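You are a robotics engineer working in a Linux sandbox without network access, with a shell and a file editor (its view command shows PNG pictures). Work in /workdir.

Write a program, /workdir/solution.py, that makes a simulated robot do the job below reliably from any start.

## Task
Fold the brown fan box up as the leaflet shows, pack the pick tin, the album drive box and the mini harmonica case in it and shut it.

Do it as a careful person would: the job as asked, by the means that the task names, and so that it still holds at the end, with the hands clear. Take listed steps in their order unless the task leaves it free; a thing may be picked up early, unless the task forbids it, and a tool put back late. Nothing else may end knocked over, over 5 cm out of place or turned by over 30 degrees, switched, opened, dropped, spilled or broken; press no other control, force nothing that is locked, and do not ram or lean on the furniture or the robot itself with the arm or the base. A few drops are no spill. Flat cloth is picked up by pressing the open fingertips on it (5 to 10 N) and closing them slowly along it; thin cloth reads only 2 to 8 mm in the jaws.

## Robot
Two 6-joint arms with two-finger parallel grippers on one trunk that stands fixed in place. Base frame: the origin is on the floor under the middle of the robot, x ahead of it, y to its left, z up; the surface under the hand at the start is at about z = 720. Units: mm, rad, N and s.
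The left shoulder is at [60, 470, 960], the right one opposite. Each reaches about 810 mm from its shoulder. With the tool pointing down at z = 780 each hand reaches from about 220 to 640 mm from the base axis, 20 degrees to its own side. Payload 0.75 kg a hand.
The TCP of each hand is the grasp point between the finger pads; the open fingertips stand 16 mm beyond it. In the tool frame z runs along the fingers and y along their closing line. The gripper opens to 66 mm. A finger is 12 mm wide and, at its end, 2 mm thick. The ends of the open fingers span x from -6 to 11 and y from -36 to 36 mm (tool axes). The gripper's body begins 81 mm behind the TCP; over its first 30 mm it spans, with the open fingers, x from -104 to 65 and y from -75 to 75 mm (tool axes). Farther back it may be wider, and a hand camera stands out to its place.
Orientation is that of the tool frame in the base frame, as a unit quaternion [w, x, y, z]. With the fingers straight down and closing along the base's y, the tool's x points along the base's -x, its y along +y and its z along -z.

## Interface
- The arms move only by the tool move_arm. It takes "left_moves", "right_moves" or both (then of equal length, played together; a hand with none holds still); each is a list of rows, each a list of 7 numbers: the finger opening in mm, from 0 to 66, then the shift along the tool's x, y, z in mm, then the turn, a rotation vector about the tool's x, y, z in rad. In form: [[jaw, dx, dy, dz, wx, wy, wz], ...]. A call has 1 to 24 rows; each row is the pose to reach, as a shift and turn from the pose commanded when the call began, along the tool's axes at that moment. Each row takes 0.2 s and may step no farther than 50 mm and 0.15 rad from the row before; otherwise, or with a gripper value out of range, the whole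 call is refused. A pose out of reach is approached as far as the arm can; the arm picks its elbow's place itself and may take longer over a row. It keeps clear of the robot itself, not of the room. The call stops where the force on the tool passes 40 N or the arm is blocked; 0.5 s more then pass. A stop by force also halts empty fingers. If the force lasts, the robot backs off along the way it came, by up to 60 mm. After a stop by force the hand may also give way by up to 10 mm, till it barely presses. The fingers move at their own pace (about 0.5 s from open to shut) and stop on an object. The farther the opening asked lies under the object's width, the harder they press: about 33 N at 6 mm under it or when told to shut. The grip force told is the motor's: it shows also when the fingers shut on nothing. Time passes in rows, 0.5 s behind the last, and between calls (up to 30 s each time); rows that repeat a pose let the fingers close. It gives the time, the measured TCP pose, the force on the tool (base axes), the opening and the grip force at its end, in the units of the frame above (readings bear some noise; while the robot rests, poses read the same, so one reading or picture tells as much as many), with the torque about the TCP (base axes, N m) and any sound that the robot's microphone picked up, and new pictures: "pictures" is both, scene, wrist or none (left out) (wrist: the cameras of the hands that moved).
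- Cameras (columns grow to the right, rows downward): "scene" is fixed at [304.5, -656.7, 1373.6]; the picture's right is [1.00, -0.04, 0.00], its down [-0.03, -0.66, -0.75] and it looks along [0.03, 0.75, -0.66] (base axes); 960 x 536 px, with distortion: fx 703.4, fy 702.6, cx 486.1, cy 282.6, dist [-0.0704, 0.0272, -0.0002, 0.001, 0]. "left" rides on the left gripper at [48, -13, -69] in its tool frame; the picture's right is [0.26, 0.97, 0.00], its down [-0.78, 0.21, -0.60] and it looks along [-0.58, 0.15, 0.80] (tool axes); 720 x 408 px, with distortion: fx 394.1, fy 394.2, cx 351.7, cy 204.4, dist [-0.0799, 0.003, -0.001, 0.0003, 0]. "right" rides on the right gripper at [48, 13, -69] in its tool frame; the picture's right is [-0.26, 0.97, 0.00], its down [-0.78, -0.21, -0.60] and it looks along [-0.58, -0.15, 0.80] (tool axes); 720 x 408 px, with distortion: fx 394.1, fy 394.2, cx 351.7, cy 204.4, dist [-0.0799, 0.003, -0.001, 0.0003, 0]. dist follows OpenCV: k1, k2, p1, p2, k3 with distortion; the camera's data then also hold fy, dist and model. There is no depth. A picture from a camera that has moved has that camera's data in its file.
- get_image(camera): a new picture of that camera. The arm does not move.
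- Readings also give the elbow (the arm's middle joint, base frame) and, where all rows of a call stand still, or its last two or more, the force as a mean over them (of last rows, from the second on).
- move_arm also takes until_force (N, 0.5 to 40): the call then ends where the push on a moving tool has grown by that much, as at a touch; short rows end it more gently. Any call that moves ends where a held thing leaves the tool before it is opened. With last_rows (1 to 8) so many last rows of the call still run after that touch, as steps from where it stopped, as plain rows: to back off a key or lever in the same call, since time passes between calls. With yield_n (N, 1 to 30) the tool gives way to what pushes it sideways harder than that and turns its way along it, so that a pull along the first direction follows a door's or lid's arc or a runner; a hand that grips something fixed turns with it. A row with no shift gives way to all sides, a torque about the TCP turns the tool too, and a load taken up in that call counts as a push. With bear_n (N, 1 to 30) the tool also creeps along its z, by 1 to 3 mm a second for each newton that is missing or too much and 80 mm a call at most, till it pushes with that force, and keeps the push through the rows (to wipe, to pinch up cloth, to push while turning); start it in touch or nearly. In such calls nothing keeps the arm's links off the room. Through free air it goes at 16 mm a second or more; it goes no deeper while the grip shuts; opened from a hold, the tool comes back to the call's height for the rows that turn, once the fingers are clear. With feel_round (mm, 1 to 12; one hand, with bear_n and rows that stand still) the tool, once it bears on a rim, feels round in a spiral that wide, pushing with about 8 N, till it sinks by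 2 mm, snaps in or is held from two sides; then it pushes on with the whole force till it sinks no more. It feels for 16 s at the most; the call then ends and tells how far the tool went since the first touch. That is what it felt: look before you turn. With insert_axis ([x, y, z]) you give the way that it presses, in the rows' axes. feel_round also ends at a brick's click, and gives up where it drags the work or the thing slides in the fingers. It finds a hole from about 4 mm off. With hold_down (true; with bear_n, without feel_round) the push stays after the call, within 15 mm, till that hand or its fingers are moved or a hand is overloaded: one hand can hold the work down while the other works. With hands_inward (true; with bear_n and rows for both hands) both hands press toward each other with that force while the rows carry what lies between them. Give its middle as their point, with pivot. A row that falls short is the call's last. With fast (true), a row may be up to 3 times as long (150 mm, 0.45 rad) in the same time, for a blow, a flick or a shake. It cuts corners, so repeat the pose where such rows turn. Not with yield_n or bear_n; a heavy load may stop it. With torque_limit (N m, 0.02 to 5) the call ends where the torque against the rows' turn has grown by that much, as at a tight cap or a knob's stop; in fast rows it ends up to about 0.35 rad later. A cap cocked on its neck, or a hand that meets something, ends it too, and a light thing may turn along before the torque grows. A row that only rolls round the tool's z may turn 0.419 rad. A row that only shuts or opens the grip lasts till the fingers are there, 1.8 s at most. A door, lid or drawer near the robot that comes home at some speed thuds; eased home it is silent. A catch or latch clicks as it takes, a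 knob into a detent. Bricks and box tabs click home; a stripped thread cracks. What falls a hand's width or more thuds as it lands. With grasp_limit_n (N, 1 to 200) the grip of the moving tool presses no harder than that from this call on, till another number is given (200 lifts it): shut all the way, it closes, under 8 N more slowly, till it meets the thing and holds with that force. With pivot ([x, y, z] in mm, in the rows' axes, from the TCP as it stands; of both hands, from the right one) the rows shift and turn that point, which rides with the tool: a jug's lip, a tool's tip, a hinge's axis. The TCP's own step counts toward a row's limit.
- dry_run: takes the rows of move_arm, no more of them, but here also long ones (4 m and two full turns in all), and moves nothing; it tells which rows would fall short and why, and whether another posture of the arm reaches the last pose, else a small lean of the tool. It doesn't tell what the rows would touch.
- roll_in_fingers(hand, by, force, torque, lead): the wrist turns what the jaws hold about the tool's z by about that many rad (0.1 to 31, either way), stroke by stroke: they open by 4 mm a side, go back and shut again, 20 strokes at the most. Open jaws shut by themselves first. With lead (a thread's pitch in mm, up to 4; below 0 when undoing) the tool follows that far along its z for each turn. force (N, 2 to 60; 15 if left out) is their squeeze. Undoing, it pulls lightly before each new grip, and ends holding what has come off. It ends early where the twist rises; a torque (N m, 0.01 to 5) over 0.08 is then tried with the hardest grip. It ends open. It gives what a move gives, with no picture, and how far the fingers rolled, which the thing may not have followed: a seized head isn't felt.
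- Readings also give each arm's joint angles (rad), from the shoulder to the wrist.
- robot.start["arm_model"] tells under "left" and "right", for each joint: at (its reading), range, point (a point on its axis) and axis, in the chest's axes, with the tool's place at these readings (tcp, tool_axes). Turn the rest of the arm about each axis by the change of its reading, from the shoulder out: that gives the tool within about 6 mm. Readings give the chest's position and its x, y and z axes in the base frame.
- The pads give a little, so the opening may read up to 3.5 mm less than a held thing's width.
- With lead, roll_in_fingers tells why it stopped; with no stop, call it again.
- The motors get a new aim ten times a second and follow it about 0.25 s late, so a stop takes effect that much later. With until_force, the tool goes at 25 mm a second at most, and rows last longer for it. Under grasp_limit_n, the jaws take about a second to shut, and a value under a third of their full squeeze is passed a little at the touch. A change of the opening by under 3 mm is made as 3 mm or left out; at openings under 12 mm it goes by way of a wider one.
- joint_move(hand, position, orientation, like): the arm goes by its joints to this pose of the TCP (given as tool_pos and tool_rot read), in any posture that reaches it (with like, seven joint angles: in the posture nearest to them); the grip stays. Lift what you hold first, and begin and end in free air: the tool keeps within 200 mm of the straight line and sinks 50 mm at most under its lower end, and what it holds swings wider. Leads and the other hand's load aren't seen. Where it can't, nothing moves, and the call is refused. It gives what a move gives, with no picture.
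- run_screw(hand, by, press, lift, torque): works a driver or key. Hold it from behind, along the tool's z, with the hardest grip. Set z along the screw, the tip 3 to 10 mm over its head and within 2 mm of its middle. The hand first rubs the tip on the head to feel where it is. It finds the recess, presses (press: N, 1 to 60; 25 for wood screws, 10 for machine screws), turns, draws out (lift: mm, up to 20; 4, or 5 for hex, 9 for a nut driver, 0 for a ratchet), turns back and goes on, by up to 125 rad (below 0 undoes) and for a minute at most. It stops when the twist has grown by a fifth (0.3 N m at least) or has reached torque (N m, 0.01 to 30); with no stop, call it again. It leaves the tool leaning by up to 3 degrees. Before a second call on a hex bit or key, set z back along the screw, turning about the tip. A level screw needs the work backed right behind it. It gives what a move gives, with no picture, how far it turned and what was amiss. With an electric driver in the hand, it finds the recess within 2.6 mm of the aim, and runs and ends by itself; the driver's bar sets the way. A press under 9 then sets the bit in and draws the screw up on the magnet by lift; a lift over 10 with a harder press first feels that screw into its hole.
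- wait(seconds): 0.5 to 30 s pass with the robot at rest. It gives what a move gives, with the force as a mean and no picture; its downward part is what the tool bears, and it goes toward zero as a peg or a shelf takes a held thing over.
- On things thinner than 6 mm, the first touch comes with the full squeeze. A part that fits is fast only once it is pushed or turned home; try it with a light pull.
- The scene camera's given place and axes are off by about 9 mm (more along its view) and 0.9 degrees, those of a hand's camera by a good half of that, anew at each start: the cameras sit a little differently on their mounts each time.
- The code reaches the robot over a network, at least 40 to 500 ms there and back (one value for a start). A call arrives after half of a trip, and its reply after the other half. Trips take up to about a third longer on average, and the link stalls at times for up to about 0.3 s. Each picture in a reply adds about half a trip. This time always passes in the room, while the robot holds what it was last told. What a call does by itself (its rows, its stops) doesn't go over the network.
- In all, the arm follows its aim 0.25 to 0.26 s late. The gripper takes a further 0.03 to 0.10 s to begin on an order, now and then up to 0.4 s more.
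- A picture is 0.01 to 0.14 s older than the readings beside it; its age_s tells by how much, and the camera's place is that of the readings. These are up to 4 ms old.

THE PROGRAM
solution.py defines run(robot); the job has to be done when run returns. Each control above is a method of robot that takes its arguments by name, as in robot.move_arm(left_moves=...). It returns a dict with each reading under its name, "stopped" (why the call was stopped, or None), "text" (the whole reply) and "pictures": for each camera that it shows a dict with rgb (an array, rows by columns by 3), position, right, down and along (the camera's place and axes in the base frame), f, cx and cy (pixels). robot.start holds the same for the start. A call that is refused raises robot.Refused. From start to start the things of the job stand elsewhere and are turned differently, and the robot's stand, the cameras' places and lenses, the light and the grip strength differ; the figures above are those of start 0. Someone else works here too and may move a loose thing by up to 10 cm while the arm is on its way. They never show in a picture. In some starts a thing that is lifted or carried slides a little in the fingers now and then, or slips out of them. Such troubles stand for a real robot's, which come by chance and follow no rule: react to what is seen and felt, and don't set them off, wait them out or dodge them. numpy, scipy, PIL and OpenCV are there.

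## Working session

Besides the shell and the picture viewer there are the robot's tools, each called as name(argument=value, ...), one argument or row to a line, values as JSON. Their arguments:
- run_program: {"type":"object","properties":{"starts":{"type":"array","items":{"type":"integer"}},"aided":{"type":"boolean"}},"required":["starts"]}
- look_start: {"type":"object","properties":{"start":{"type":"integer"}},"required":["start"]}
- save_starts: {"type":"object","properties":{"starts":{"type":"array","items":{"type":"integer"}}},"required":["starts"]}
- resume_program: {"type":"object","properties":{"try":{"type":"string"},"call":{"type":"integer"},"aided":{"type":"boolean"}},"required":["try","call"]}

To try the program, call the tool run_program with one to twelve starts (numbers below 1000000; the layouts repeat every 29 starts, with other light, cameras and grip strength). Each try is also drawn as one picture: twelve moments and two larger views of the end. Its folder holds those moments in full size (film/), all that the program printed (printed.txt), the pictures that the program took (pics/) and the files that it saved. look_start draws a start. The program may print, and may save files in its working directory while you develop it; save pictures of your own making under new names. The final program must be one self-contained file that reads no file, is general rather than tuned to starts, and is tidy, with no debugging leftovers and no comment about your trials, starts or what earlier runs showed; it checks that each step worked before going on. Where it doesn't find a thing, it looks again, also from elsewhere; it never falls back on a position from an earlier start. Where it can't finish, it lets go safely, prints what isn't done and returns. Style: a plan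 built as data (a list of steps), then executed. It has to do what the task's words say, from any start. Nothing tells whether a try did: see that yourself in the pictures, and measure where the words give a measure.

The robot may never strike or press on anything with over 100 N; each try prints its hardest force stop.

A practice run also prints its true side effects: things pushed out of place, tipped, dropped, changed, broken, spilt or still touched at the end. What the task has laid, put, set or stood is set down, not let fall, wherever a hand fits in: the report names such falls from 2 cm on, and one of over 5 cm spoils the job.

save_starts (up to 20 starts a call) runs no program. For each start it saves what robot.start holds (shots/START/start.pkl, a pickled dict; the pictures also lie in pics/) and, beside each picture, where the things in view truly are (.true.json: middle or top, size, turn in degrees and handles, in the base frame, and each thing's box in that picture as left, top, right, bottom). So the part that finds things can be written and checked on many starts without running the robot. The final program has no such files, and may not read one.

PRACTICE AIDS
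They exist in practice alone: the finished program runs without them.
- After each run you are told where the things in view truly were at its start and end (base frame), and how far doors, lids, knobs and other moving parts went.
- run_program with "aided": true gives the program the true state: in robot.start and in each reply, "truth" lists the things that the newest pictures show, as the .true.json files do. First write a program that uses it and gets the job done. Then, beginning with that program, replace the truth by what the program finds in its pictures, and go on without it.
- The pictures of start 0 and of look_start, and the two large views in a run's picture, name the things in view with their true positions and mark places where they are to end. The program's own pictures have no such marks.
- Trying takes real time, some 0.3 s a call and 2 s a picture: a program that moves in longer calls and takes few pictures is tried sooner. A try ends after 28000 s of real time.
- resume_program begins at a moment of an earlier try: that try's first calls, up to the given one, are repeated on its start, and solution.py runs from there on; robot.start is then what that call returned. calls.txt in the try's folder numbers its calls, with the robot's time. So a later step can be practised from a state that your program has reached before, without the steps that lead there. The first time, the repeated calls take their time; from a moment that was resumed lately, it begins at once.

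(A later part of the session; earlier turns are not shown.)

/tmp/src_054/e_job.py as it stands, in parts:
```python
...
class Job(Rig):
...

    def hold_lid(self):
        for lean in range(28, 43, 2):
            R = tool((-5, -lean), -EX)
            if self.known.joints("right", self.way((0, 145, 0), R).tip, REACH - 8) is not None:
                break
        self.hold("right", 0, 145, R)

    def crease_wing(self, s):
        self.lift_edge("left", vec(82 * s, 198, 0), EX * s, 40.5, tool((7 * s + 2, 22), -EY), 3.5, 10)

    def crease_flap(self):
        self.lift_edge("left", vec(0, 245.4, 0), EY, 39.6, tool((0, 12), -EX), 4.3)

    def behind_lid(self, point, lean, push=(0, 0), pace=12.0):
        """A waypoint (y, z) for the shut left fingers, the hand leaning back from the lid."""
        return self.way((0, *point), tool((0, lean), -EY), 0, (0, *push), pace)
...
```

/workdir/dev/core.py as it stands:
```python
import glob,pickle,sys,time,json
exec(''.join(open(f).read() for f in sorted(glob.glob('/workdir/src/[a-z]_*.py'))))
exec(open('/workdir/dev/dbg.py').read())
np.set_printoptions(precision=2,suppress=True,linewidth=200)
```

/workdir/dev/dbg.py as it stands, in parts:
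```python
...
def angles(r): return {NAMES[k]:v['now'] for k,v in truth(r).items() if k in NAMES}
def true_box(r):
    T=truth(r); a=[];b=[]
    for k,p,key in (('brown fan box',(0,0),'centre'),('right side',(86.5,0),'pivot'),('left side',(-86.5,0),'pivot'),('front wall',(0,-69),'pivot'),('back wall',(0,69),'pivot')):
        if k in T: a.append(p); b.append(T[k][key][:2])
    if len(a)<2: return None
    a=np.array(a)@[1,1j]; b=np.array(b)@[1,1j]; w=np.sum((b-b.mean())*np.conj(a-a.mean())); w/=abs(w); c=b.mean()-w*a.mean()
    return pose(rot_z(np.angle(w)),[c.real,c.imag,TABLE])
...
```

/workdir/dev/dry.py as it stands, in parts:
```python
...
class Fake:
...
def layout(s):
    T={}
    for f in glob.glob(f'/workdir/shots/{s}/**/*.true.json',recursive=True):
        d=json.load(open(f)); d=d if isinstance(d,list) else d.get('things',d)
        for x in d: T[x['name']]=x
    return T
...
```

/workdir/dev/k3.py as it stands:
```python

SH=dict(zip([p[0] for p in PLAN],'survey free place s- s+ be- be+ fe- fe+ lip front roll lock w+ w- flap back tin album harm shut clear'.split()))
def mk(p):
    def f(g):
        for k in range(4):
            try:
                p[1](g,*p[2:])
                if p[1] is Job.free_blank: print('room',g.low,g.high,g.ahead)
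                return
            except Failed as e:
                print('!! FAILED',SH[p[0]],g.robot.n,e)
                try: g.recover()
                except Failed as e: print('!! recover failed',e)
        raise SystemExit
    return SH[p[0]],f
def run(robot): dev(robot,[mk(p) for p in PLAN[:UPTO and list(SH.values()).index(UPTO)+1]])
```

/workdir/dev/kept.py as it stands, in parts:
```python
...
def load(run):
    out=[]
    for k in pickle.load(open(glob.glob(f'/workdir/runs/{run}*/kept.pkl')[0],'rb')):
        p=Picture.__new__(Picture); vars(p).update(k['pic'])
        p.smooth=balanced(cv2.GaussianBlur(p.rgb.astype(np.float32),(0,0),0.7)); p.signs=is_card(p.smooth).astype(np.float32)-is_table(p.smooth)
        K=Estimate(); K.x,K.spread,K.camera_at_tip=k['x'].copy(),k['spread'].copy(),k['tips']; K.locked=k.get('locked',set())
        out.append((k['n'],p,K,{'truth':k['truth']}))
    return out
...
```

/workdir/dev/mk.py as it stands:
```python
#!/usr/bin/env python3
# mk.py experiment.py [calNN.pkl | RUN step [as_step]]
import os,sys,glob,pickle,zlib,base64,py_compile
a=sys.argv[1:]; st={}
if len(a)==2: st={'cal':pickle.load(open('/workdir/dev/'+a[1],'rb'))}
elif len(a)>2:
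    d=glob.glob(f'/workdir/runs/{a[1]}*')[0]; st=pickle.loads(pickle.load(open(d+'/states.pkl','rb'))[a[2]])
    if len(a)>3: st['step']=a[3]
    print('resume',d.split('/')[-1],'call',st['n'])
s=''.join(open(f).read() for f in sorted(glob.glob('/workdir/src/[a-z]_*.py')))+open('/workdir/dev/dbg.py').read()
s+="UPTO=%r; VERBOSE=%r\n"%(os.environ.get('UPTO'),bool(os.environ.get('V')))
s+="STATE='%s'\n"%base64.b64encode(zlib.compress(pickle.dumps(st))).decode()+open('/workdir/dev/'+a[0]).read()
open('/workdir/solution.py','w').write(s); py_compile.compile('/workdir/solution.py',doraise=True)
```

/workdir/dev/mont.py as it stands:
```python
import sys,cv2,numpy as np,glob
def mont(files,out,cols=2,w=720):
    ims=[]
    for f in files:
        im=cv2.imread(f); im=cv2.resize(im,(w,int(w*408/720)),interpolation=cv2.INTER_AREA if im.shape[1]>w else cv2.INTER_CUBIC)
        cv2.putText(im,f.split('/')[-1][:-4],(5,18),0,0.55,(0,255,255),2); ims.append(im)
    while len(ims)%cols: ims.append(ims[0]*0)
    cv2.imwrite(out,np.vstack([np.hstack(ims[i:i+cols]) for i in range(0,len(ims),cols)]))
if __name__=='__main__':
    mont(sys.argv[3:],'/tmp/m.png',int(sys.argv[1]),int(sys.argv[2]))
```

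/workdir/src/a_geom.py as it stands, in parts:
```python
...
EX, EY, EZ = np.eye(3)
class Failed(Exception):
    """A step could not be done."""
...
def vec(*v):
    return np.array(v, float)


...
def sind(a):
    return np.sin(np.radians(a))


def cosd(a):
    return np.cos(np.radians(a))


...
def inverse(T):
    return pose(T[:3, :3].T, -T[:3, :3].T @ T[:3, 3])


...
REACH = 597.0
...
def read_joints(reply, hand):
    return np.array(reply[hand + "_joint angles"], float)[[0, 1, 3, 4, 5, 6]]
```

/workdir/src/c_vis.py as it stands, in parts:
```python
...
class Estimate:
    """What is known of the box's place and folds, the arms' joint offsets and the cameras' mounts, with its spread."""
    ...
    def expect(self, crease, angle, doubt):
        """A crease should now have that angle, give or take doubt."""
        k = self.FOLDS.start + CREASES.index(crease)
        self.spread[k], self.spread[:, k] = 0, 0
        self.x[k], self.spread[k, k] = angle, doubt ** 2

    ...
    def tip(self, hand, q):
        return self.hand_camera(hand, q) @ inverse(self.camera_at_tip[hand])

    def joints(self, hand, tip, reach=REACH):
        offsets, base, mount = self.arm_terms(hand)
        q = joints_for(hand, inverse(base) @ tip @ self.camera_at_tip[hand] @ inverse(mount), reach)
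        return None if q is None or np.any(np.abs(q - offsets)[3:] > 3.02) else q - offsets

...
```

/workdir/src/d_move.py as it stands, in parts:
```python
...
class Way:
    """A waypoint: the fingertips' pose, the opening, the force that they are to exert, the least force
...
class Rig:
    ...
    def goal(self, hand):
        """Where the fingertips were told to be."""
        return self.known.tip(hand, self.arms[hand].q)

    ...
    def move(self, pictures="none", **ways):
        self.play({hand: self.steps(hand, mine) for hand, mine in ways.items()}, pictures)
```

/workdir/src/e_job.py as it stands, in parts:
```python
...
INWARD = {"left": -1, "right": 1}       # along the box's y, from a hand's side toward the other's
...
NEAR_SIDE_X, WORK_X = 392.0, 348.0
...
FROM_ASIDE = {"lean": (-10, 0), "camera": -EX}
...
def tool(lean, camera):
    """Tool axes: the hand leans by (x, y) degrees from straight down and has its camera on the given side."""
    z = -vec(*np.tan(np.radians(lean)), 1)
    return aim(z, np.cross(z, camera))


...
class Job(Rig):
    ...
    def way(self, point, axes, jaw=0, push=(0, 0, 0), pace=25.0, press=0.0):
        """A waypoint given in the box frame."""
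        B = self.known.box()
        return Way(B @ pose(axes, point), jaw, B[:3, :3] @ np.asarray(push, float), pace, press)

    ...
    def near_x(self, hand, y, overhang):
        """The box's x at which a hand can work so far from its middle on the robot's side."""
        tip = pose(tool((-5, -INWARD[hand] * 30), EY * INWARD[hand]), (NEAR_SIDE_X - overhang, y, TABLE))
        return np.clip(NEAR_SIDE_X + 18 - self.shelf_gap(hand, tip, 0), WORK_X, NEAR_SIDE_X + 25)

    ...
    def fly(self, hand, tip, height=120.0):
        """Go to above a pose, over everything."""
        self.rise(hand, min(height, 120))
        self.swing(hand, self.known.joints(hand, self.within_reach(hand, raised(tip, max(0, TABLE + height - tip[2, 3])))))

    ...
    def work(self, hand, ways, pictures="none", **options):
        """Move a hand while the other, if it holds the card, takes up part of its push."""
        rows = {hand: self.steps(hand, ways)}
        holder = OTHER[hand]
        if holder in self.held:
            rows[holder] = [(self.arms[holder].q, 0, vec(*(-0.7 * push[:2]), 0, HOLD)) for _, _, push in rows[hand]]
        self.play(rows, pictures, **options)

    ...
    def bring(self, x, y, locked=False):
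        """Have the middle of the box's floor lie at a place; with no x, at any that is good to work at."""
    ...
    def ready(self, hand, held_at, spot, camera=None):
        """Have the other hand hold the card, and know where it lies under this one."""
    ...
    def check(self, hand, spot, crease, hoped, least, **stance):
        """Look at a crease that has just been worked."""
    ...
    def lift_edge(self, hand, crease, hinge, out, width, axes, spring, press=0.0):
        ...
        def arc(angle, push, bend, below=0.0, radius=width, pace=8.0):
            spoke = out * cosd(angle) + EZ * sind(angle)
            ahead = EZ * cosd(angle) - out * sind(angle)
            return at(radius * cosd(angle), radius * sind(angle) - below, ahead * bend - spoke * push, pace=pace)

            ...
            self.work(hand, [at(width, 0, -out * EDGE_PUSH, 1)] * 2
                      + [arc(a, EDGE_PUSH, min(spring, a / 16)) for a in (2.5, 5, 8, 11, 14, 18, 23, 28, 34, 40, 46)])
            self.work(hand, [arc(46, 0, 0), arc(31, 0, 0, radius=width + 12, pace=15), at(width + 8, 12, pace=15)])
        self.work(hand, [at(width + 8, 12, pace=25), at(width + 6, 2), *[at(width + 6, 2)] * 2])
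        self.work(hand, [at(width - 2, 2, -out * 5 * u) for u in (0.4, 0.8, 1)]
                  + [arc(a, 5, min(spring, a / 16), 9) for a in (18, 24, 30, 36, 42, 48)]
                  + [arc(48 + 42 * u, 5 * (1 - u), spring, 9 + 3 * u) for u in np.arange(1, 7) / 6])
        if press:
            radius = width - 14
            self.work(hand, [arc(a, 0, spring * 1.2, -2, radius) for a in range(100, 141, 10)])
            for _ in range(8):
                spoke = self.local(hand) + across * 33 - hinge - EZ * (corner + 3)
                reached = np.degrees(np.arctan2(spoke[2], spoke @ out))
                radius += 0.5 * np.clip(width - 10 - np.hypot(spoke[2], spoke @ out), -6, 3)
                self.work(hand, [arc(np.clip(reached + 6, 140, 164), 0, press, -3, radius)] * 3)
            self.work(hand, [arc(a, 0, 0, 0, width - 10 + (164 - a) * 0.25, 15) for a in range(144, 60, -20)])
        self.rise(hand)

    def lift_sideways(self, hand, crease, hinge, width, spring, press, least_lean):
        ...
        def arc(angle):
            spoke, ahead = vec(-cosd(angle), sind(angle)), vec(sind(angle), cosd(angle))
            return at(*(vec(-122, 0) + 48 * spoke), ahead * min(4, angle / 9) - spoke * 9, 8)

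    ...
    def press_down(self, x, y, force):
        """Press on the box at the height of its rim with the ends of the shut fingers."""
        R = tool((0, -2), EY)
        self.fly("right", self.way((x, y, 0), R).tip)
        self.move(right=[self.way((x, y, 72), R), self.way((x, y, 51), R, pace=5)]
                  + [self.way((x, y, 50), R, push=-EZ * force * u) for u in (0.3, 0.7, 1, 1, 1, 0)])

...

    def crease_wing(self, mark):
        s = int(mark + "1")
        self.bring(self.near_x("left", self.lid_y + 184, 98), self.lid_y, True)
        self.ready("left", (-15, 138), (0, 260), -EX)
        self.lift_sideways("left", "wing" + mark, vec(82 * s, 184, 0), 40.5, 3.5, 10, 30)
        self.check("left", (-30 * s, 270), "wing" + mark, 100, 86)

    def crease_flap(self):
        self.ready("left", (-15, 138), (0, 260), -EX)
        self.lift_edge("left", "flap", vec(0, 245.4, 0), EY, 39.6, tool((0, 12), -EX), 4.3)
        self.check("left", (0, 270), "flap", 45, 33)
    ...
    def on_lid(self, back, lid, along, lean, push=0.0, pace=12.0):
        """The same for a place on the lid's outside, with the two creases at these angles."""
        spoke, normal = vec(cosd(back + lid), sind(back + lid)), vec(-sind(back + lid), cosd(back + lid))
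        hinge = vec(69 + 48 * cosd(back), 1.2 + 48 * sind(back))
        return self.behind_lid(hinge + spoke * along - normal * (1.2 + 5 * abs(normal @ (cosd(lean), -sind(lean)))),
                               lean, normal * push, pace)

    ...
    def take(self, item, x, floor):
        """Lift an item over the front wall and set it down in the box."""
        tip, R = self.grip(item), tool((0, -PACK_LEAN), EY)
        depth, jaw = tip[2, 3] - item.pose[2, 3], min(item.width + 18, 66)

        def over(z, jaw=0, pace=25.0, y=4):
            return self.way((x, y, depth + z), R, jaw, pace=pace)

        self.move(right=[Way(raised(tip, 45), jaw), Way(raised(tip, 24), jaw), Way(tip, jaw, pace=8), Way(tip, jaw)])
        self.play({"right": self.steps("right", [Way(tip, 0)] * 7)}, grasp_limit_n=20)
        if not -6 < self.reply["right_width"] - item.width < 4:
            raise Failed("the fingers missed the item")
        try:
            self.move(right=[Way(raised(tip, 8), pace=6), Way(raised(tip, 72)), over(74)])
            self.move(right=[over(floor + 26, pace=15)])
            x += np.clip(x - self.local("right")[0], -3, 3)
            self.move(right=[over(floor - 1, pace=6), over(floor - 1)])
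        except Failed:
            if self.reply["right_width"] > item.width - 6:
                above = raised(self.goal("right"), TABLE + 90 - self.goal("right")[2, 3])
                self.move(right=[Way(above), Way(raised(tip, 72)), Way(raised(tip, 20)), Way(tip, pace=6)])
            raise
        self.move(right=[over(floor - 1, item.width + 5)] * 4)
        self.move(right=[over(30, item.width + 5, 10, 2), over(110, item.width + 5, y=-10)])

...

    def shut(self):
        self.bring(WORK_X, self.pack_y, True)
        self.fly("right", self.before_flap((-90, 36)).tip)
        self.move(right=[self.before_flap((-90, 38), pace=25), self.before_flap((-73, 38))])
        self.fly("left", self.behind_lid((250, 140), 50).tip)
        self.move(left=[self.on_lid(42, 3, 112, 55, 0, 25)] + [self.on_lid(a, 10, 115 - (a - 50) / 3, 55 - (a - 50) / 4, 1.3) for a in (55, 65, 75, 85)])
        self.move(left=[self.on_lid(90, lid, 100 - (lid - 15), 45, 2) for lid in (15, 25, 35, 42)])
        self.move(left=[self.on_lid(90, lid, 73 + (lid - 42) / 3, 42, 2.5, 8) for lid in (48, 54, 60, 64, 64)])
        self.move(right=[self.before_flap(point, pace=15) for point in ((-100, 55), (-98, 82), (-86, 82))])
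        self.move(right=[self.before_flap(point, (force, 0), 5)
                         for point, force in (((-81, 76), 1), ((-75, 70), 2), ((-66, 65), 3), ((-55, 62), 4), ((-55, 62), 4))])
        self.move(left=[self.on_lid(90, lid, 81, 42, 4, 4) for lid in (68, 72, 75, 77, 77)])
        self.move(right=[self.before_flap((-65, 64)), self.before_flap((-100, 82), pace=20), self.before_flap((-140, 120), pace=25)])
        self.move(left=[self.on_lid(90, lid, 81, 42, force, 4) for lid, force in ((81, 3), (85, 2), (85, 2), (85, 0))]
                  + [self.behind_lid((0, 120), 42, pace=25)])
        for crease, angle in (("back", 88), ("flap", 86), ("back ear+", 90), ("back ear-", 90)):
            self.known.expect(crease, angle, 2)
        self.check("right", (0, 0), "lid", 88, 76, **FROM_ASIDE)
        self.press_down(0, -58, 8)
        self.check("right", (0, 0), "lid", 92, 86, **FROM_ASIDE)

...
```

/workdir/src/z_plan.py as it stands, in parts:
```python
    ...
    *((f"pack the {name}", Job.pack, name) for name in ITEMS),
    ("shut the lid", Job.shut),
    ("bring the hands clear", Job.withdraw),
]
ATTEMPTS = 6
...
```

View /workdir/runs/085_start42/film/11_607s.png

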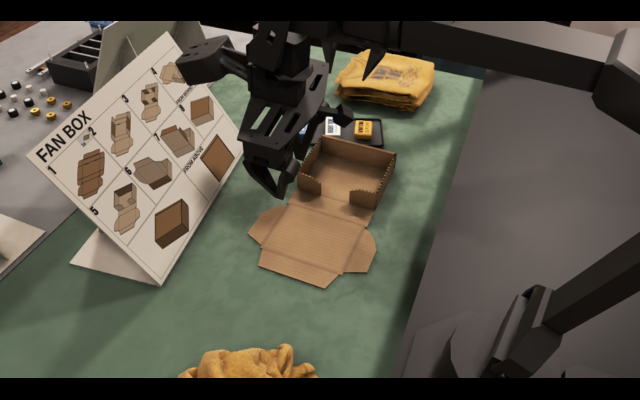

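```bash
cd /workdir/dev && cat > t1.py <<'E'
from core import *
from dry import Fake
st=pickle.loads(pickle.load(open('/workdir/runs/085_start42/states.pkl','rb'))['w+'])
r=Fake(); g=Job(r); r.g=g; g.known.__dict__.update(st['known']); g.__dict__.update(st['job'])
print(g.known.x[:3], g.known.x[g.known.ARM['right']][:6], g.lid_y, g.near_x('left',g.lid_y+184,98))
for bx,by in((396,50),(396,42),(380,50),(350,50)):
  g.known.x[:3]=bx,by,0
  for spot in((-15,138),(-15,128),(-30,128),(-45,128)):
    out=[]
    for lean in range(30,62,2):
        for f in (lambda l:42-1.5*l, lambda l:-20):
            R=tool((f(lean),-INWARD['right']*lean),-EX)
            if g.known.joints('right',g.way((*spot,0),R).tip,REACH-8) is not None: out.append((lean,round(f(lean))))
    print(bx,by,spot,out[:5])
E
python t1.py
```

```text
[346.88  52.48  -0.03] [-0.   -0.01  0.    0.05 -0.01 -0.03] 50.0 396.65384477390023
396 50 (-15, 138) []
396 50 (-15, 128) [(46, -27), (48, -30), (50, -33), (52, -36), (54, -39)]
396 50 (-30, 128) [(42, -21), (42, -20), (44, -24), (44, -20), (46, -27)]
396 50 (-45, 128) [(36, -20), (38, -15), (38, -20), (40, -18), (40, -20)]
396 42 (-15, 138) [(48, -30), (50, -33), (52, -36), (54, -39)]
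396 42 (-15, 128) [(42, -21), (42, -20), (44, -24), (44, -20), (46, -27)]
396 42 (-30, 128) [(36, -20), (38, -15), (38, -20), (40, -18), (40, -20)]
396 42 (-45, 128) [(32, -20), (34, -20), (36, -12), (36, -20), (38, -15)]
380 50 (-15, 138) [(48, -30), (50, -33), (52, -36), (54, -39)]
380 50 (-15, 128) [(42, -21), (42, -20), (44, -24), (44, -20), (46, -27)]
380 50 (-30, 128) [(36, -20), (38, -15), (38, -20), (40, -18), (40, -20)]
380 50 (-45, 128) [(34, -20), (36, -12), (36, -20), (38, -15), (38, -20)]
350 50 (-15, 138) [(38, -20), (40, -18), (40, -20), (42, -21), (42, -20)]
350 50 (-15, 128) [(34, -20), (36, -12), (36, -20), (38, -15), (38, -20)]
350 50 (-30, 128) [(30, -20), (32, -20), (34, -9), (34, -20), (36, -12)]
350 50 (-45, 128) [(30, -20), (32, -6), (32, -20), (34, -9), (34, -20)]
```

```bash
cd /workdir/dev && cat > t2.py <<'E'
from core import *
s=pickle.load(open('/workdir/shots/13/start.pkl','rb'))
for j in s['arm_model']['right']['joints'] if 'joints' in s['arm_model']['right'] else s['arm_model']['right']: print(j)
from dry import layout
T=layout(13)
for k,v in T.items():
    if 'fan box ' not in k: print(k,{a:b for a,b in v.items() if a in('centre','size','yaw','top')})
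E
python t2.py; grep -h room ../runs/08*/full.txt ../runs/07*/full.txt | sort | uniq -c | sort -k3 -n | tail -12; grep -H room ../runs/085*/full.txt
```

```text
at
range
point
axis
slides
tcp
tool_axes
brown fan box {'centre': [396.0, 299.0, 722.0], 'size': [173.0, 138.0, 3.0], 'yaw': 179.0}
pick tin {'centre': [416.0, -125.0, 732.0], 'size': [60.0, 42.0, 17.0], 'yaw': -74.0}
album drive box {'centre': [486.0, -99.0, 733.0], 'size': [75.0, 36.0, 18.0], 'yaw': -69.0}
mini harmonica case {'centre': [551.0, -75.0, 734.0], 'size': [80.0, 30.0, 21.0], 'yaw': -65.0}
      1 room -99.0 453.0 501.0
      1 room -96.0 453.0 567.0
      2 room -96.0 456.0 588.0
      1 room -84.0 357.0 618.0
      2 room -75.0 453.0 621.0
      1 room -69.0 453.0 633.0
      1 room -48.0 456.0 606.0
      1 room -36.0 465.0 606.0
      1 room -33.0 465.0 606.0
      1 room 13 5.0 -162.0 351.0
      1 room 24 10.0 -171.0 348.0
      1 room 28 11.393799 -48.0 459.0
../runs/085_start33/full.txt:room -201.0 351.0 600.0
../runs/085_start34/full.txt:room -126.0 402.0 588.0
../runs/085_start35/full.txt:room -153.0 402.0 645.0
../runs/085_start37/full.txt:room -192.0 357.0 621.0
../runs/085_start42/full.txt:room -36.0 465.0 606.0
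../runs/085_start43/full.txt:room -96.0 456.0 588.0
../runs/085_start44/full.txt:room -123.0 405.0 600.0
../runs/085_start46/full.txt:room -171.0 360.0 651.0
../runs/085_start47/full.txt:room -96.0 456.0 588.0
../runs/085_start48/full.txt:room -102.0 450.0 597.0
../runs/085_start49/full.txt:room -102.0 450.0 633.0
../runs/085_start50/full.txt:room -228.0 309.0 585.0
```

```bash
cd /workdir/dev && python -c "
import pickle
s=pickle.load(open('/workdir/shots/13/start.pkl','rb'))
print(s['arm_model']['right']['range'])
"; rm -f /tmp/m.png; ls ../shots/13 ../shots/13/pics; python mont.py 2 720 ../shots/13/pics/*right.png ../shots/13/pics/*scene.png; for r in ../runs/0[78]*; do grep -H "^room" $r/full.txt 2>/dev/null; done | awk '$2>-100' 
```

```text
[[-3.05433, 3.05433], [-1.81514, 1.22173], [0.0, 0.0], [0.03491, 3.10669], [-3.05433, 3.05433], [-1.8326, 2.19911], [-3.05433, 3.05433]]
../shots/13:
pics
start.pkl

../shots/13/pics:
000_left.json
000_left.png
000_left.true.json
000_right.json
000_right.png
000_right.true.json
000_scene.json
000_scene.png
000_scene.true.json
../runs/071_start13/full.txt:room -48.0 456.0 606.0
../runs/071_start9/full.txt:room -75.0 453.0 621.0
../runs/072_start13/full.txt:room -84.0 357.0 618.0
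../runs/072_start28/full.txt:room -69.0 453.0 633.0
../runs/072_start9/full.txt:room -75.0 453.0 621.0
../runs/082_start13/full.txt:room 28 11.393799 -48.0 459.0
../runs/082_start17/full.txt:room 24 10.0 -171.0 348.0
../runs/082_start26/full.txt:room 13 5.0 -162.0 351.0
../runs/084_start32/full.txt:room -96.0 453.0 567.0
../runs/084_start40/full.txt:room -99.0 453.0 501.0
../runs/084_start42/full.txt:room -33.0 465.0 606.0
../runs/085_start42/full.txt:room -36.0 465.0 606.0
../runs/085_start43/full.txt:room -96.0 456.0 588.0
../runs/085_start47/full.txt:room -96.0 456.0 588.0
```

View /tmp/m.png

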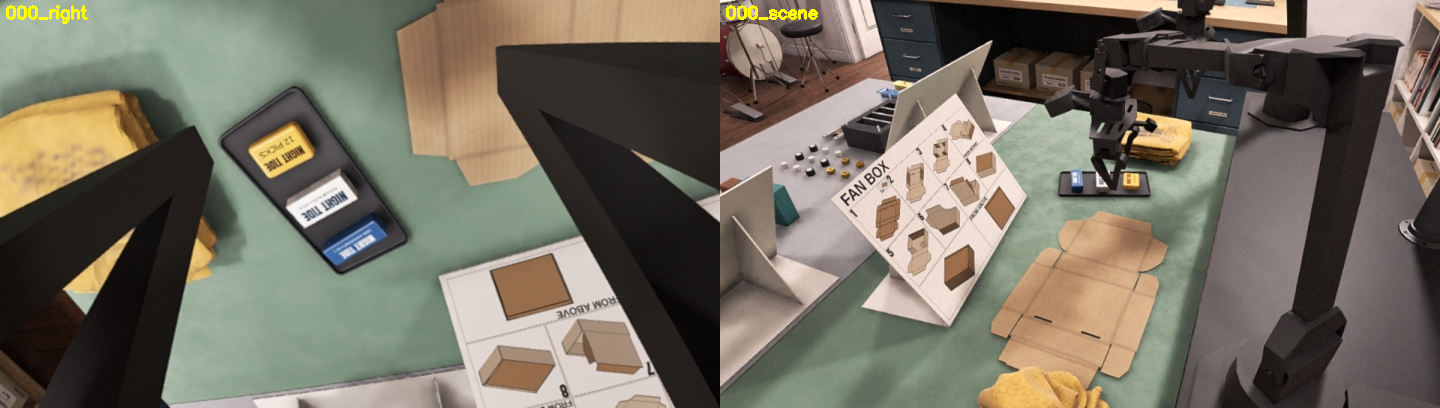

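```bash
cd /workdir && python - <<'E'
p='src/e_job.py'; s=open(p).read()
def rep(a,b):
    global s
    assert s.count(a)==1,(s.count(a),a)
    s=s.replace(a,b)
rep('''            radius = width - 14
''','''            radius = width - 16
''')
rep('''            for _ in range(8):
                spoke = self.local''','''            for force in np.minimum(spring * 1.2 + 1.5 * np.arange(11), press):
                spoke = self.local''')
rep('''radius += 0.5 * np.clip(width - 10 - np.hypot(spoke[2], spoke @ out), -6, 3)
                self.work(hand, [arc(np.clip(reached + 6, 140, 164), 0, press, -3, radius)] * 3)''','''radius += 0.6 * np.clip(width - 11 - np.hypot(spoke[2], spoke @ out), -8, 3)
                self.work(hand, [arc(np.clip(reached + 6, 140, 164), 0, force, -3, radius)] * 3)''')
rep('''    def crease_wing(self, mark):
        s = int(mark + "1")
        self.bring(self.near_x("left", self.lid_y + 184, 98), self.lid_y, True)
        self.ready("left", (-15, 138), (0, 260), -EX)
        self.lift_sideways("left", "wing" + mark, vec(82 * s, 184, 0), 40.5, 3.5, 10, 30)
        self.check("left", (-30 * s, 270), "wing" + mark, 100, 86)

    def crease_flap(self):
        self.ready("left", (-15, 138), (0, 260), -EX)
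''','''    def hold_lid(self):
        """Have the right hand hold the flat lid down; the farther off the box has to lie, the nearer to the back wall."""
        far = np.clip((self.lid_y - 15) / 35, 0, 1)
        self.bring(self.near_x("left", self.lid_y + 184, 98), self.lid_y - 11 * far, True)
        self.ready("left", (-15 - 15 * far, 138 - 9 * far), (0, 260), -EX)

    def crease_wing(self, mark):
        s = int(mark + "1")
        self.hold_lid()
        self.lift_sideways("left", "wing" + mark, vec(82 * s, 184, 0), 40.5, 3.5, 10, 30)
        self.check("left", (-30 * s, 270), "wing" + mark, 100, 94)

    def crease_flap(self):
        self.hold_lid()
''')
open(p,'w').write(s)
E
cd dev; cat > sh.py <<'E'
from core import *
import os
for f in sorted(glob.glob('/workdir/runs/0[789]*/log.pkl')):
    d=os.path.dirname(f)
    try: S={k:pickle.loads(v)['n'] for k,v in pickle.load(open(d+'/states.pkl','rb')).items()}
    except Exception: continue
    if 'shut' not in S: continue
    L=[l for l in pickle.load(open(f,'rb')) if l['n']>S['shut']]
    for i,l in enumerate(L[:-2]):
        a=angles(l['r'])
        if l['hs']==['right'] and L[i-1]['hs']==['right'] and L[i-2]['hs']==['left'] and L[i+1]['hs']==['left'] and l['name']=='move_arm' and 'flap' in a and a['flap']>60:
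            K=Estimate(); K.x,K.camera_at_tip=l['known']; TB=true_box(l['r'])
            if TB is None or 'back' not in a or 'lid' not in a: continue
            t=(inverse(TB)@K.tip('right',read_joints(l['r'],'right')))[1:3,3]
            u=lambda a:vec(cosd(a),sind(a)); e=vec(69,1)+48*u(a['back'])+128.4*u(a['back']+a['lid'])+39.6*u(a['back']+a['lid']+a['flap'])
            b=angles(L[i+1]['r']); m=L[i+1]; el=(K.tip('left',read_joints(m['r'],'left'))-K.tip('left',m['arms']['left']['q']))[1:3,3]
            print(d[14:],'tot',round(a['back']+a['lid']),'flap',round(a['flap']),'tip',t.round(),'edge',e.round(),'rel',(e-t).round(),'->',round(b.get('lid',0)+b.get('back',0)),round(b.get('flap',0)),el.round(),'final',round(angles(L[-1]['r']).get('lid',0)))
E
python sh.py
```

```text
072_start1 tot 153 flap 98 tip [-56.  57.] edge [-59.  71.] rel [-3. 14.] -> 160 127 [-2.  4.] final 92
072_start12 tot 150 flap 94 tip [-53.  57.] edge [-60.  77.] rel [-7. 20.] -> 159 128 [-1.  3.] final 93
072_start28 tot 152 flap 96 tip [-54.  55.] edge [-60.  72.] rel [-6. 16.] -> 163 125 [0. 1.] final 0
072_start9 tot 153 flap 94 tip [-58.  55.] edge [-61.  71.] rel [-3. 17.] -> 162 125 [-2.  2.] final 0
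084_start32 tot 151 flap 99 tip [-52.  56.] edge [-58.  73.] rel [-6. 17.] -> 160 128 [-2.  3.] final 0
084_start40 tot 154 flap 97 tip [-64.  56.] edge [-60.  67.] rel [ 4. 11.] -> 162 126 [-3.  4.] final 0
084_start55 tot 150 flap 95 tip [-57.  56.] edge [-60.  76.] rel [-2. 20.] -> 158 129 [-3.  6.] final 0
085_start33 tot 149 flap 90 tip [-57.  55.] edge [-62.  80.] rel [-5. 25.] -> 148 116 [-5. 16.] final 0
085_start33 tot 152 flap 95 tip [-53.  57.] edge [-57.  74.] rel [-4. 17.] -> 165 122 [-1. -1.] final 0
085_start34 tot 154 flap 100 tip [-58.  57.] edge [-58.  68.] rel [ 0. 11.] -> 163 125 [0. 2.] final 0
085_start35 tot 150 flap 94 tip [-52.  56.] edge [-60.  77.] rel [-8. 21.] -> 159 127 [-3.  4.] final 0
085_start37 tot 154 flap 101 tip [-59.  56.] edge [-57.  68.] rel [ 2. 12.] -> 162 127 [-1.  3.] final 0
085_start43 tot 153 flap 95 tip [-58.  56.] edge [-61.  71.] rel [-3. 15.] -> 162 126 [-1.  2.] final 0
085_start44 tot 154 flap 98 tip [-57.  55.] edge [-59.  68.] rel [-2. 13.] -> 165 124 [ 1. -0.] final 0
085_start47 tot 151 flap 96 tip [-53.  54.] edge [-59.  76.] rel [-7. 21.] -> 159 128 [-2.  4.] final 0
085_start48 tot 151 flap 94 tip [-59.  57.] edge [-60.  74.] rel [-2. 18.] -> 160 128 [-1.  4.] final 0
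085_start49 tot 151 flap 100 tip [-57.  55.] edge [-57.  73.] rel [-0. 18.] -> 159 129 [-2.  6.] final 0
085_start50 tot 152 flap 100 tip [-50.  57.] edge [-57.  72.] rel [-7. 14.] -> 159 128 [-3.  5.] final 93
```

```bash
cd /workdir && python - <<'E'
p='src/e_job.py'; s=open(p).read()
def rep(a,b):
    global s
    assert s.count(a)==1,(s.count(a),a)
    s=s.replace(a,b)
rep('''    def shut(self):
        self.bring(WORK_X, self.pack_y, True)
        self.fly("right", self.before_flap''','''    def lower_lid(self):
        """The left hand pushes the lid over, while the right fingers guide its flap in behind the front wall."""
        self.fly("right", self.before_flap''')
rep('''for lid in (48, 54, 60, 64, 64)])''','''for lid in (48, 54, 60, 66, 66)])''')
rep('''        self.move(left=[self.on_lid(90, lid, 81, 42, 4, 4) for lid in (68, 72, 75, 77, 77)])
''','''        for angles in ((69, 72, 72), (75, 77, 77)):
            self.move(left=[self.on_lid(90, lid, 81, 42, 4, 4) for lid in angles])
            if (self.tip("left") - self.goal("left"))[2, 3] > 11:
                raise Failed("the lid will not go down")
''')
rep('''        for crease, angle in (("back", 88), ("flap", 86), ("back ear+", 90), ("back ear-", 90)):
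            self.known.expect(crease, angle, 2)
        self.check("right", (0, 0), "lid", 88, 76, **FROM_ASIDE)
        self.press_down(0, -58, 8)
''','''
    def shut(self):
        self.bring(WORK_X, self.pack_y, True)
        try:
            self.lower_lid()
            for crease, angle in (("back", 88), ("flap", 86), ("back ear+", 90), ("back ear-", 90)):
                self.known.expect(crease, angle, 2)
            self.check("right", (0, 0), "lid", 88, 76, **FROM_ASIDE)
        except Failed:
            for crease, sprung_back in (("back", 48), ("lid", 38), ("flap", 56)):
                self.known.expect(crease, sprung_back, 12)
            raise

    def press_lid(self):
        self.press_down(0, -58, 8)
''')
open(p,'w').write(s)
p='src/z_plan.py'; s=open(p).read()
rep('''    ("shut the lid", Job.shut),
''','''    ("shut the lid", Job.shut),
    ("press it home", Job.press_lid),
''')
open(p,'w').write(s)
p='dev/k3.py'; s=open(p).read()
rep('shut clear','shut home clear')
open(p,'w').write(s)
E
for s in 34 47 50 44; do echo "-- $s"; sed -n '/== tin/,/== shut/p' runs/085_start$s/full.txt | cut -c1-190 | grep -v "^   see" | head -32; done
```

```text
-- 34
== tin @ 355
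360 r [  0 -65  27] e[0 0 0] F[ 2  2 -2] w30 | lid=8 
370 r [41  5 80] e[-2  1  1] F[-6 -7  1] w41 |  pic->[41  6 85] y-90 
371 r [40  4 32] e[-3  0 -1] F[-1  0  2] w41 |  pic->[40  5 38] y-90 
372 r [44  5  6] e[-2  1 -1] F[-7 -6  3] w41 | back=41 pic->[42  6 12] y-90 
373 r [46  5  6] e[0 1 0] F[-1 -1  2] w47 | s+=91 pic->[39  8 11] y-89 box[12 -1] 2 
== album @ 377
380 r [ -2 -67  24] e[-2 -2 -3] F[2 2 6] w9 | inner=95 
381 r [ -1 -65  24] e[-1  0 -3] F[6 6 0] w9 |  pic->[40  8 12] y-92 t1 box[5 1] 0 tilt 1 
392 r [ 158 -153   22] e[ 5  4 13] F[-5 -3 18] w55 |  alb->[ 132 -162   13] y-87 
393 r [ 159 -150   21] e[ 6  7 12] F[-4 -1 15] w0 |  alb->[ 160 -157   13] y-86 min->[ 228 -149   14] y-81 mer->[ 510 -174  725] y-85 
!! FAILED album 393 the fingers missed the item
407 r [-10   4  78] e[-1  0 -1] F[-5 -6  2] w35 |  alb->[-10   8  83] y-90 
408 r [-10   3  33] e[-1 -1 -1] F[1 2 4] w35 |  alb->[-10   7  37] y-90 
409 r [-9  5  7] e[-1  1  1] F[-6 -6  5] w35 |  alb->[-9  9 12] y-90 
413 r [ 21  -1 171] e[2 0 2] F[ 3  3 -2] w66 |  pic->[44  9 11] y-90 
== harm @ 413
424 r [-53   5  79] e[-3  1  0] F[ 5  9 -4] w29 |  min->[-53   8  84] y-90 
425 r [-54   2  30] e[-4 -2 -4] F[-1 -3  2] w29 |  min->[-54   6  36] y-90 t1 
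426 r [-47   5   8] e[0 1 2] F[-4 -6  7] w29 |  min->[-47  10  15] y-90 t1 
427 r [-47   6   7] e[0 2 0] F[-2 -3  2] w35 | s-=90 
431 r [ 21  -3 171] e[ 2 -1  2] F[-1  1 -4] w66 |  alb->[ 1 11 12] y-87 
== shut @ 431
-- 47
== tin @ 368
371 r [  0 -64  27] e[0 1 0] F[0 0 5] w8 | top=84 box[-4 -1] 0 tilt 1 
387 r [42  3 77] e[-1 -1 -2] F[-7 -8  1] w41 |  pic->[41  3 83] y-90 
388 r [42  4 34] e[-1  0  0] F[2 1 2] w41 |  pic->[42  4 39] y-89 
389 r [42  3  5] e[-2 -1 -1] F[-7 -8  4] w41 |  pic->[41  4 12] y-89 
== album @ 394
401 r [-13   5  78] e[-2  1 -1] F[-5 -8  0] w35 |  alb->[-13   3  80] y-87 t1 
402 r [-13   4  33] e[-2  0 -1] F[0 0 2] w35 |  alb->[-13   3  34] y-87 t1 
403 r [-10   5  10] e[-1  1  4] F[-5 -8  9] w35 |  pic->[37  5 11] y-88 alb->[-11   3  12] y-87 t1 
== harm @ 407
412 r [ 107 -153    7] e[-2 -2 -2] F[-6 -3  3] w48 |  min->[  46 -154   14] y-86 
!! FAILED harm 413 the fingers missed the item
426 r [  43 -154    7] e[-2  0 -2] F[ 0 -1  4] w29 |  min->[  43 -154   14] y-87 
427 r [-54   3  77] e[-2 -1 -2] F[-5 -7  1] w29 |  min->[-55   4  85] y-87 
428 r [-53   3  32] e[-1 -1 -1] F[1 1 2] w29 |  min->[-54   4  40] y-87 
429 r [-51   5   8] e[0 1 2] F[-5 -9  8] w29 | back=40 min->[-49   5  16] y-87 
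430 r [-52   4   8] e[0 0 2] F[1 0 0] w35 | s-=89 pic->[39  6 11] y-89 alb->[-1  5 12] y-88 min->[-47   6  13] y-87 box[-9 -2] -2 
== shut @ 434
-- 50
== tin @ 362
365 r [ -1 -66  27] e[-1 -1  0] F[0 0 6] w9 | lid=8 box[ 5 -4] 0 tilt 1 
379 r [42  4 78] e[-1  0 -1] F[-5 -6  1] w41 |  pic->[42  6 84] y-89 
380 r [40  5 34] e[-3  1  1] F[1 1 2] w41 |  pic->[41  6 40] y-89 
381 r [43  4  6] e[-2  0  0] F[-5 -4  4] w41 |  pic->[44  6 13] y-89 t1 
== album @ 385
390 r [  29 -234   18] e[-2  0  9] F[-14  -7  33] w55 |  alb->[   2 -228   13] y-89 
391 r [  34 -229   18] e[3 6 9] F[-7 -2 23] w0 |  alb->[  32 -222   13] y-89 min->[ 115 -233   14] y-85 mer->[ 422 -294  725] y-89 
!! FAILED album 391 the fingers missed the item
405 r [-8  4 77] e[-1  0 -2] F[-5 -6  0] w35 |  alb->[-9  9 84] y-88 t1 
406 r [-9  4 31] e[-2  0 -2] F[ 0 -1  2] w35 |  alb->[-9  8 37] y-88 
407 r [-6  5  6] e[-1  1  0] F[-3 -5  4] w35 |  alb->[-7  8 12] y-88 
408 r [-5  5  6] e[ 1  1 -1] F[-5 -5  2] w41 |  pic->[44  7 11] y-87 
== harm @ 412
421 r [-50   4  78] e[-2  0 -1] F[-5 -6  0] w29 |  min->[-50   6  84] y-88 
422 r [-50   4  31] e[-2  0 -2] F[1 2 3] w29 |  min->[-50   5  38] y-88 t1 
423 r [-47   5   7] e[0 1 0] F[-3 -5  5] w29 |  min->[-46   7  14] y-88 t1 
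424 r [-47   4   6] e[ 0  0 -1] F[-3 -2  3] w35 | s-=90 alb->[ 1  9 12] y-85 
== shut @ 428
-- 44
== tin @ 346
361 r [43  3 80] e[ 0 -1  1] F[-7 -8  1] w41 |  pic->[42  6 87] y-90 t1 
362 r [43  2 32] e[ 0 -2 -1] F[0 0 2] w41 |  pic->[42  5 39] y-90 
363 r [42  2  4] e[-1 -2 -2] F[-5 -7  3] w41 |  pic->[41  6 12] y-90 
== album @ 367
373 r [   9 -166    7] e[-2  0 -2] F[-2 -1  5] w35 |  alb->[  11 -165   13] y-96 
374 r [-13   2  77] e[-3 -2 -2] F[-6 -8  1] w35 |  alb->[-13   2  85] y-88 t1 
375 r [-11   3  32] e[-1 -1 -2] F[2 0 2] w35 |  alb->[-11   3  39] y-88 
376 r [-11   4   5] e[-2  0 -1] F[-6 -6  4] w35 |  alb->[-11   4  13] y-88 
377 r [-10   4   6] e[-1  0  0] F[-3 -3  0] w41 |  pic->[42  7 11] y-90 
== harm @ 381
388 r [  57 -145   82] e[ 109 -149    3] F[-1  0  0] w0 |  min->[  84 -178   14] y-104 stopped in row 7 (right hand): the held thing left the tool; the commanded pose is now the measured one
!! FAILED harm 388 the arm was stopped: stopped in row 7 (right hand): the held thing left the tool; the commanded pose is now the measured one
402 r [-53   5  78] e[-1  1 -1] F[-4 -7  2] w29 |  min->[-53   6  87] y-88 t1 
403 r [-53   4  31] e[-1  0 -2] F[2 1 2] w29 |  min->[-53   5  40] y-88 t1 
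404 r [-52   5   8] e[0 1 2] F[-2 -3  4] w29 | s-=90 pic->[41  7 11] y-92 min->[-48   7  17] y-88 t1 box[-7 -3] -2 
405 r [-51   5   8] e[1 1 2] F[-1 -3  0] w35 |  alb->[ 2  7 12] y-87 min->[-45   6  13] y-89 box[-10  -4] -3 
== shut @ 408
```

```bash
cd /workdir && python - <<'E'
p='src/e_job.py'; s=open(p).read()
def rep(a,b):
    global s
    assert s.count(a)==1,(s.count(a),a)
    s=s.replace(a,b)
rep('''Way(tip, jaw, pace=8), Way(tip, jaw)])
''','''Way(tip, jaw, pace=8), Way(tip, jaw)])
        if (self.tip("right") - tip)[2, 3] > 6.5:
            raise Failed("the fingers came down on something")
''')
open(p,'w').write(s)
E
python dev/mk.py k3.py && cd dev && OMP_NUM_THREADS=1 python dry.py 2 2>&1 | cut -c1-250
```

```text
27/1 low -93 {'pack the pick tin': (1, [-75.0, -143.0, 38.0], 351)} 
```

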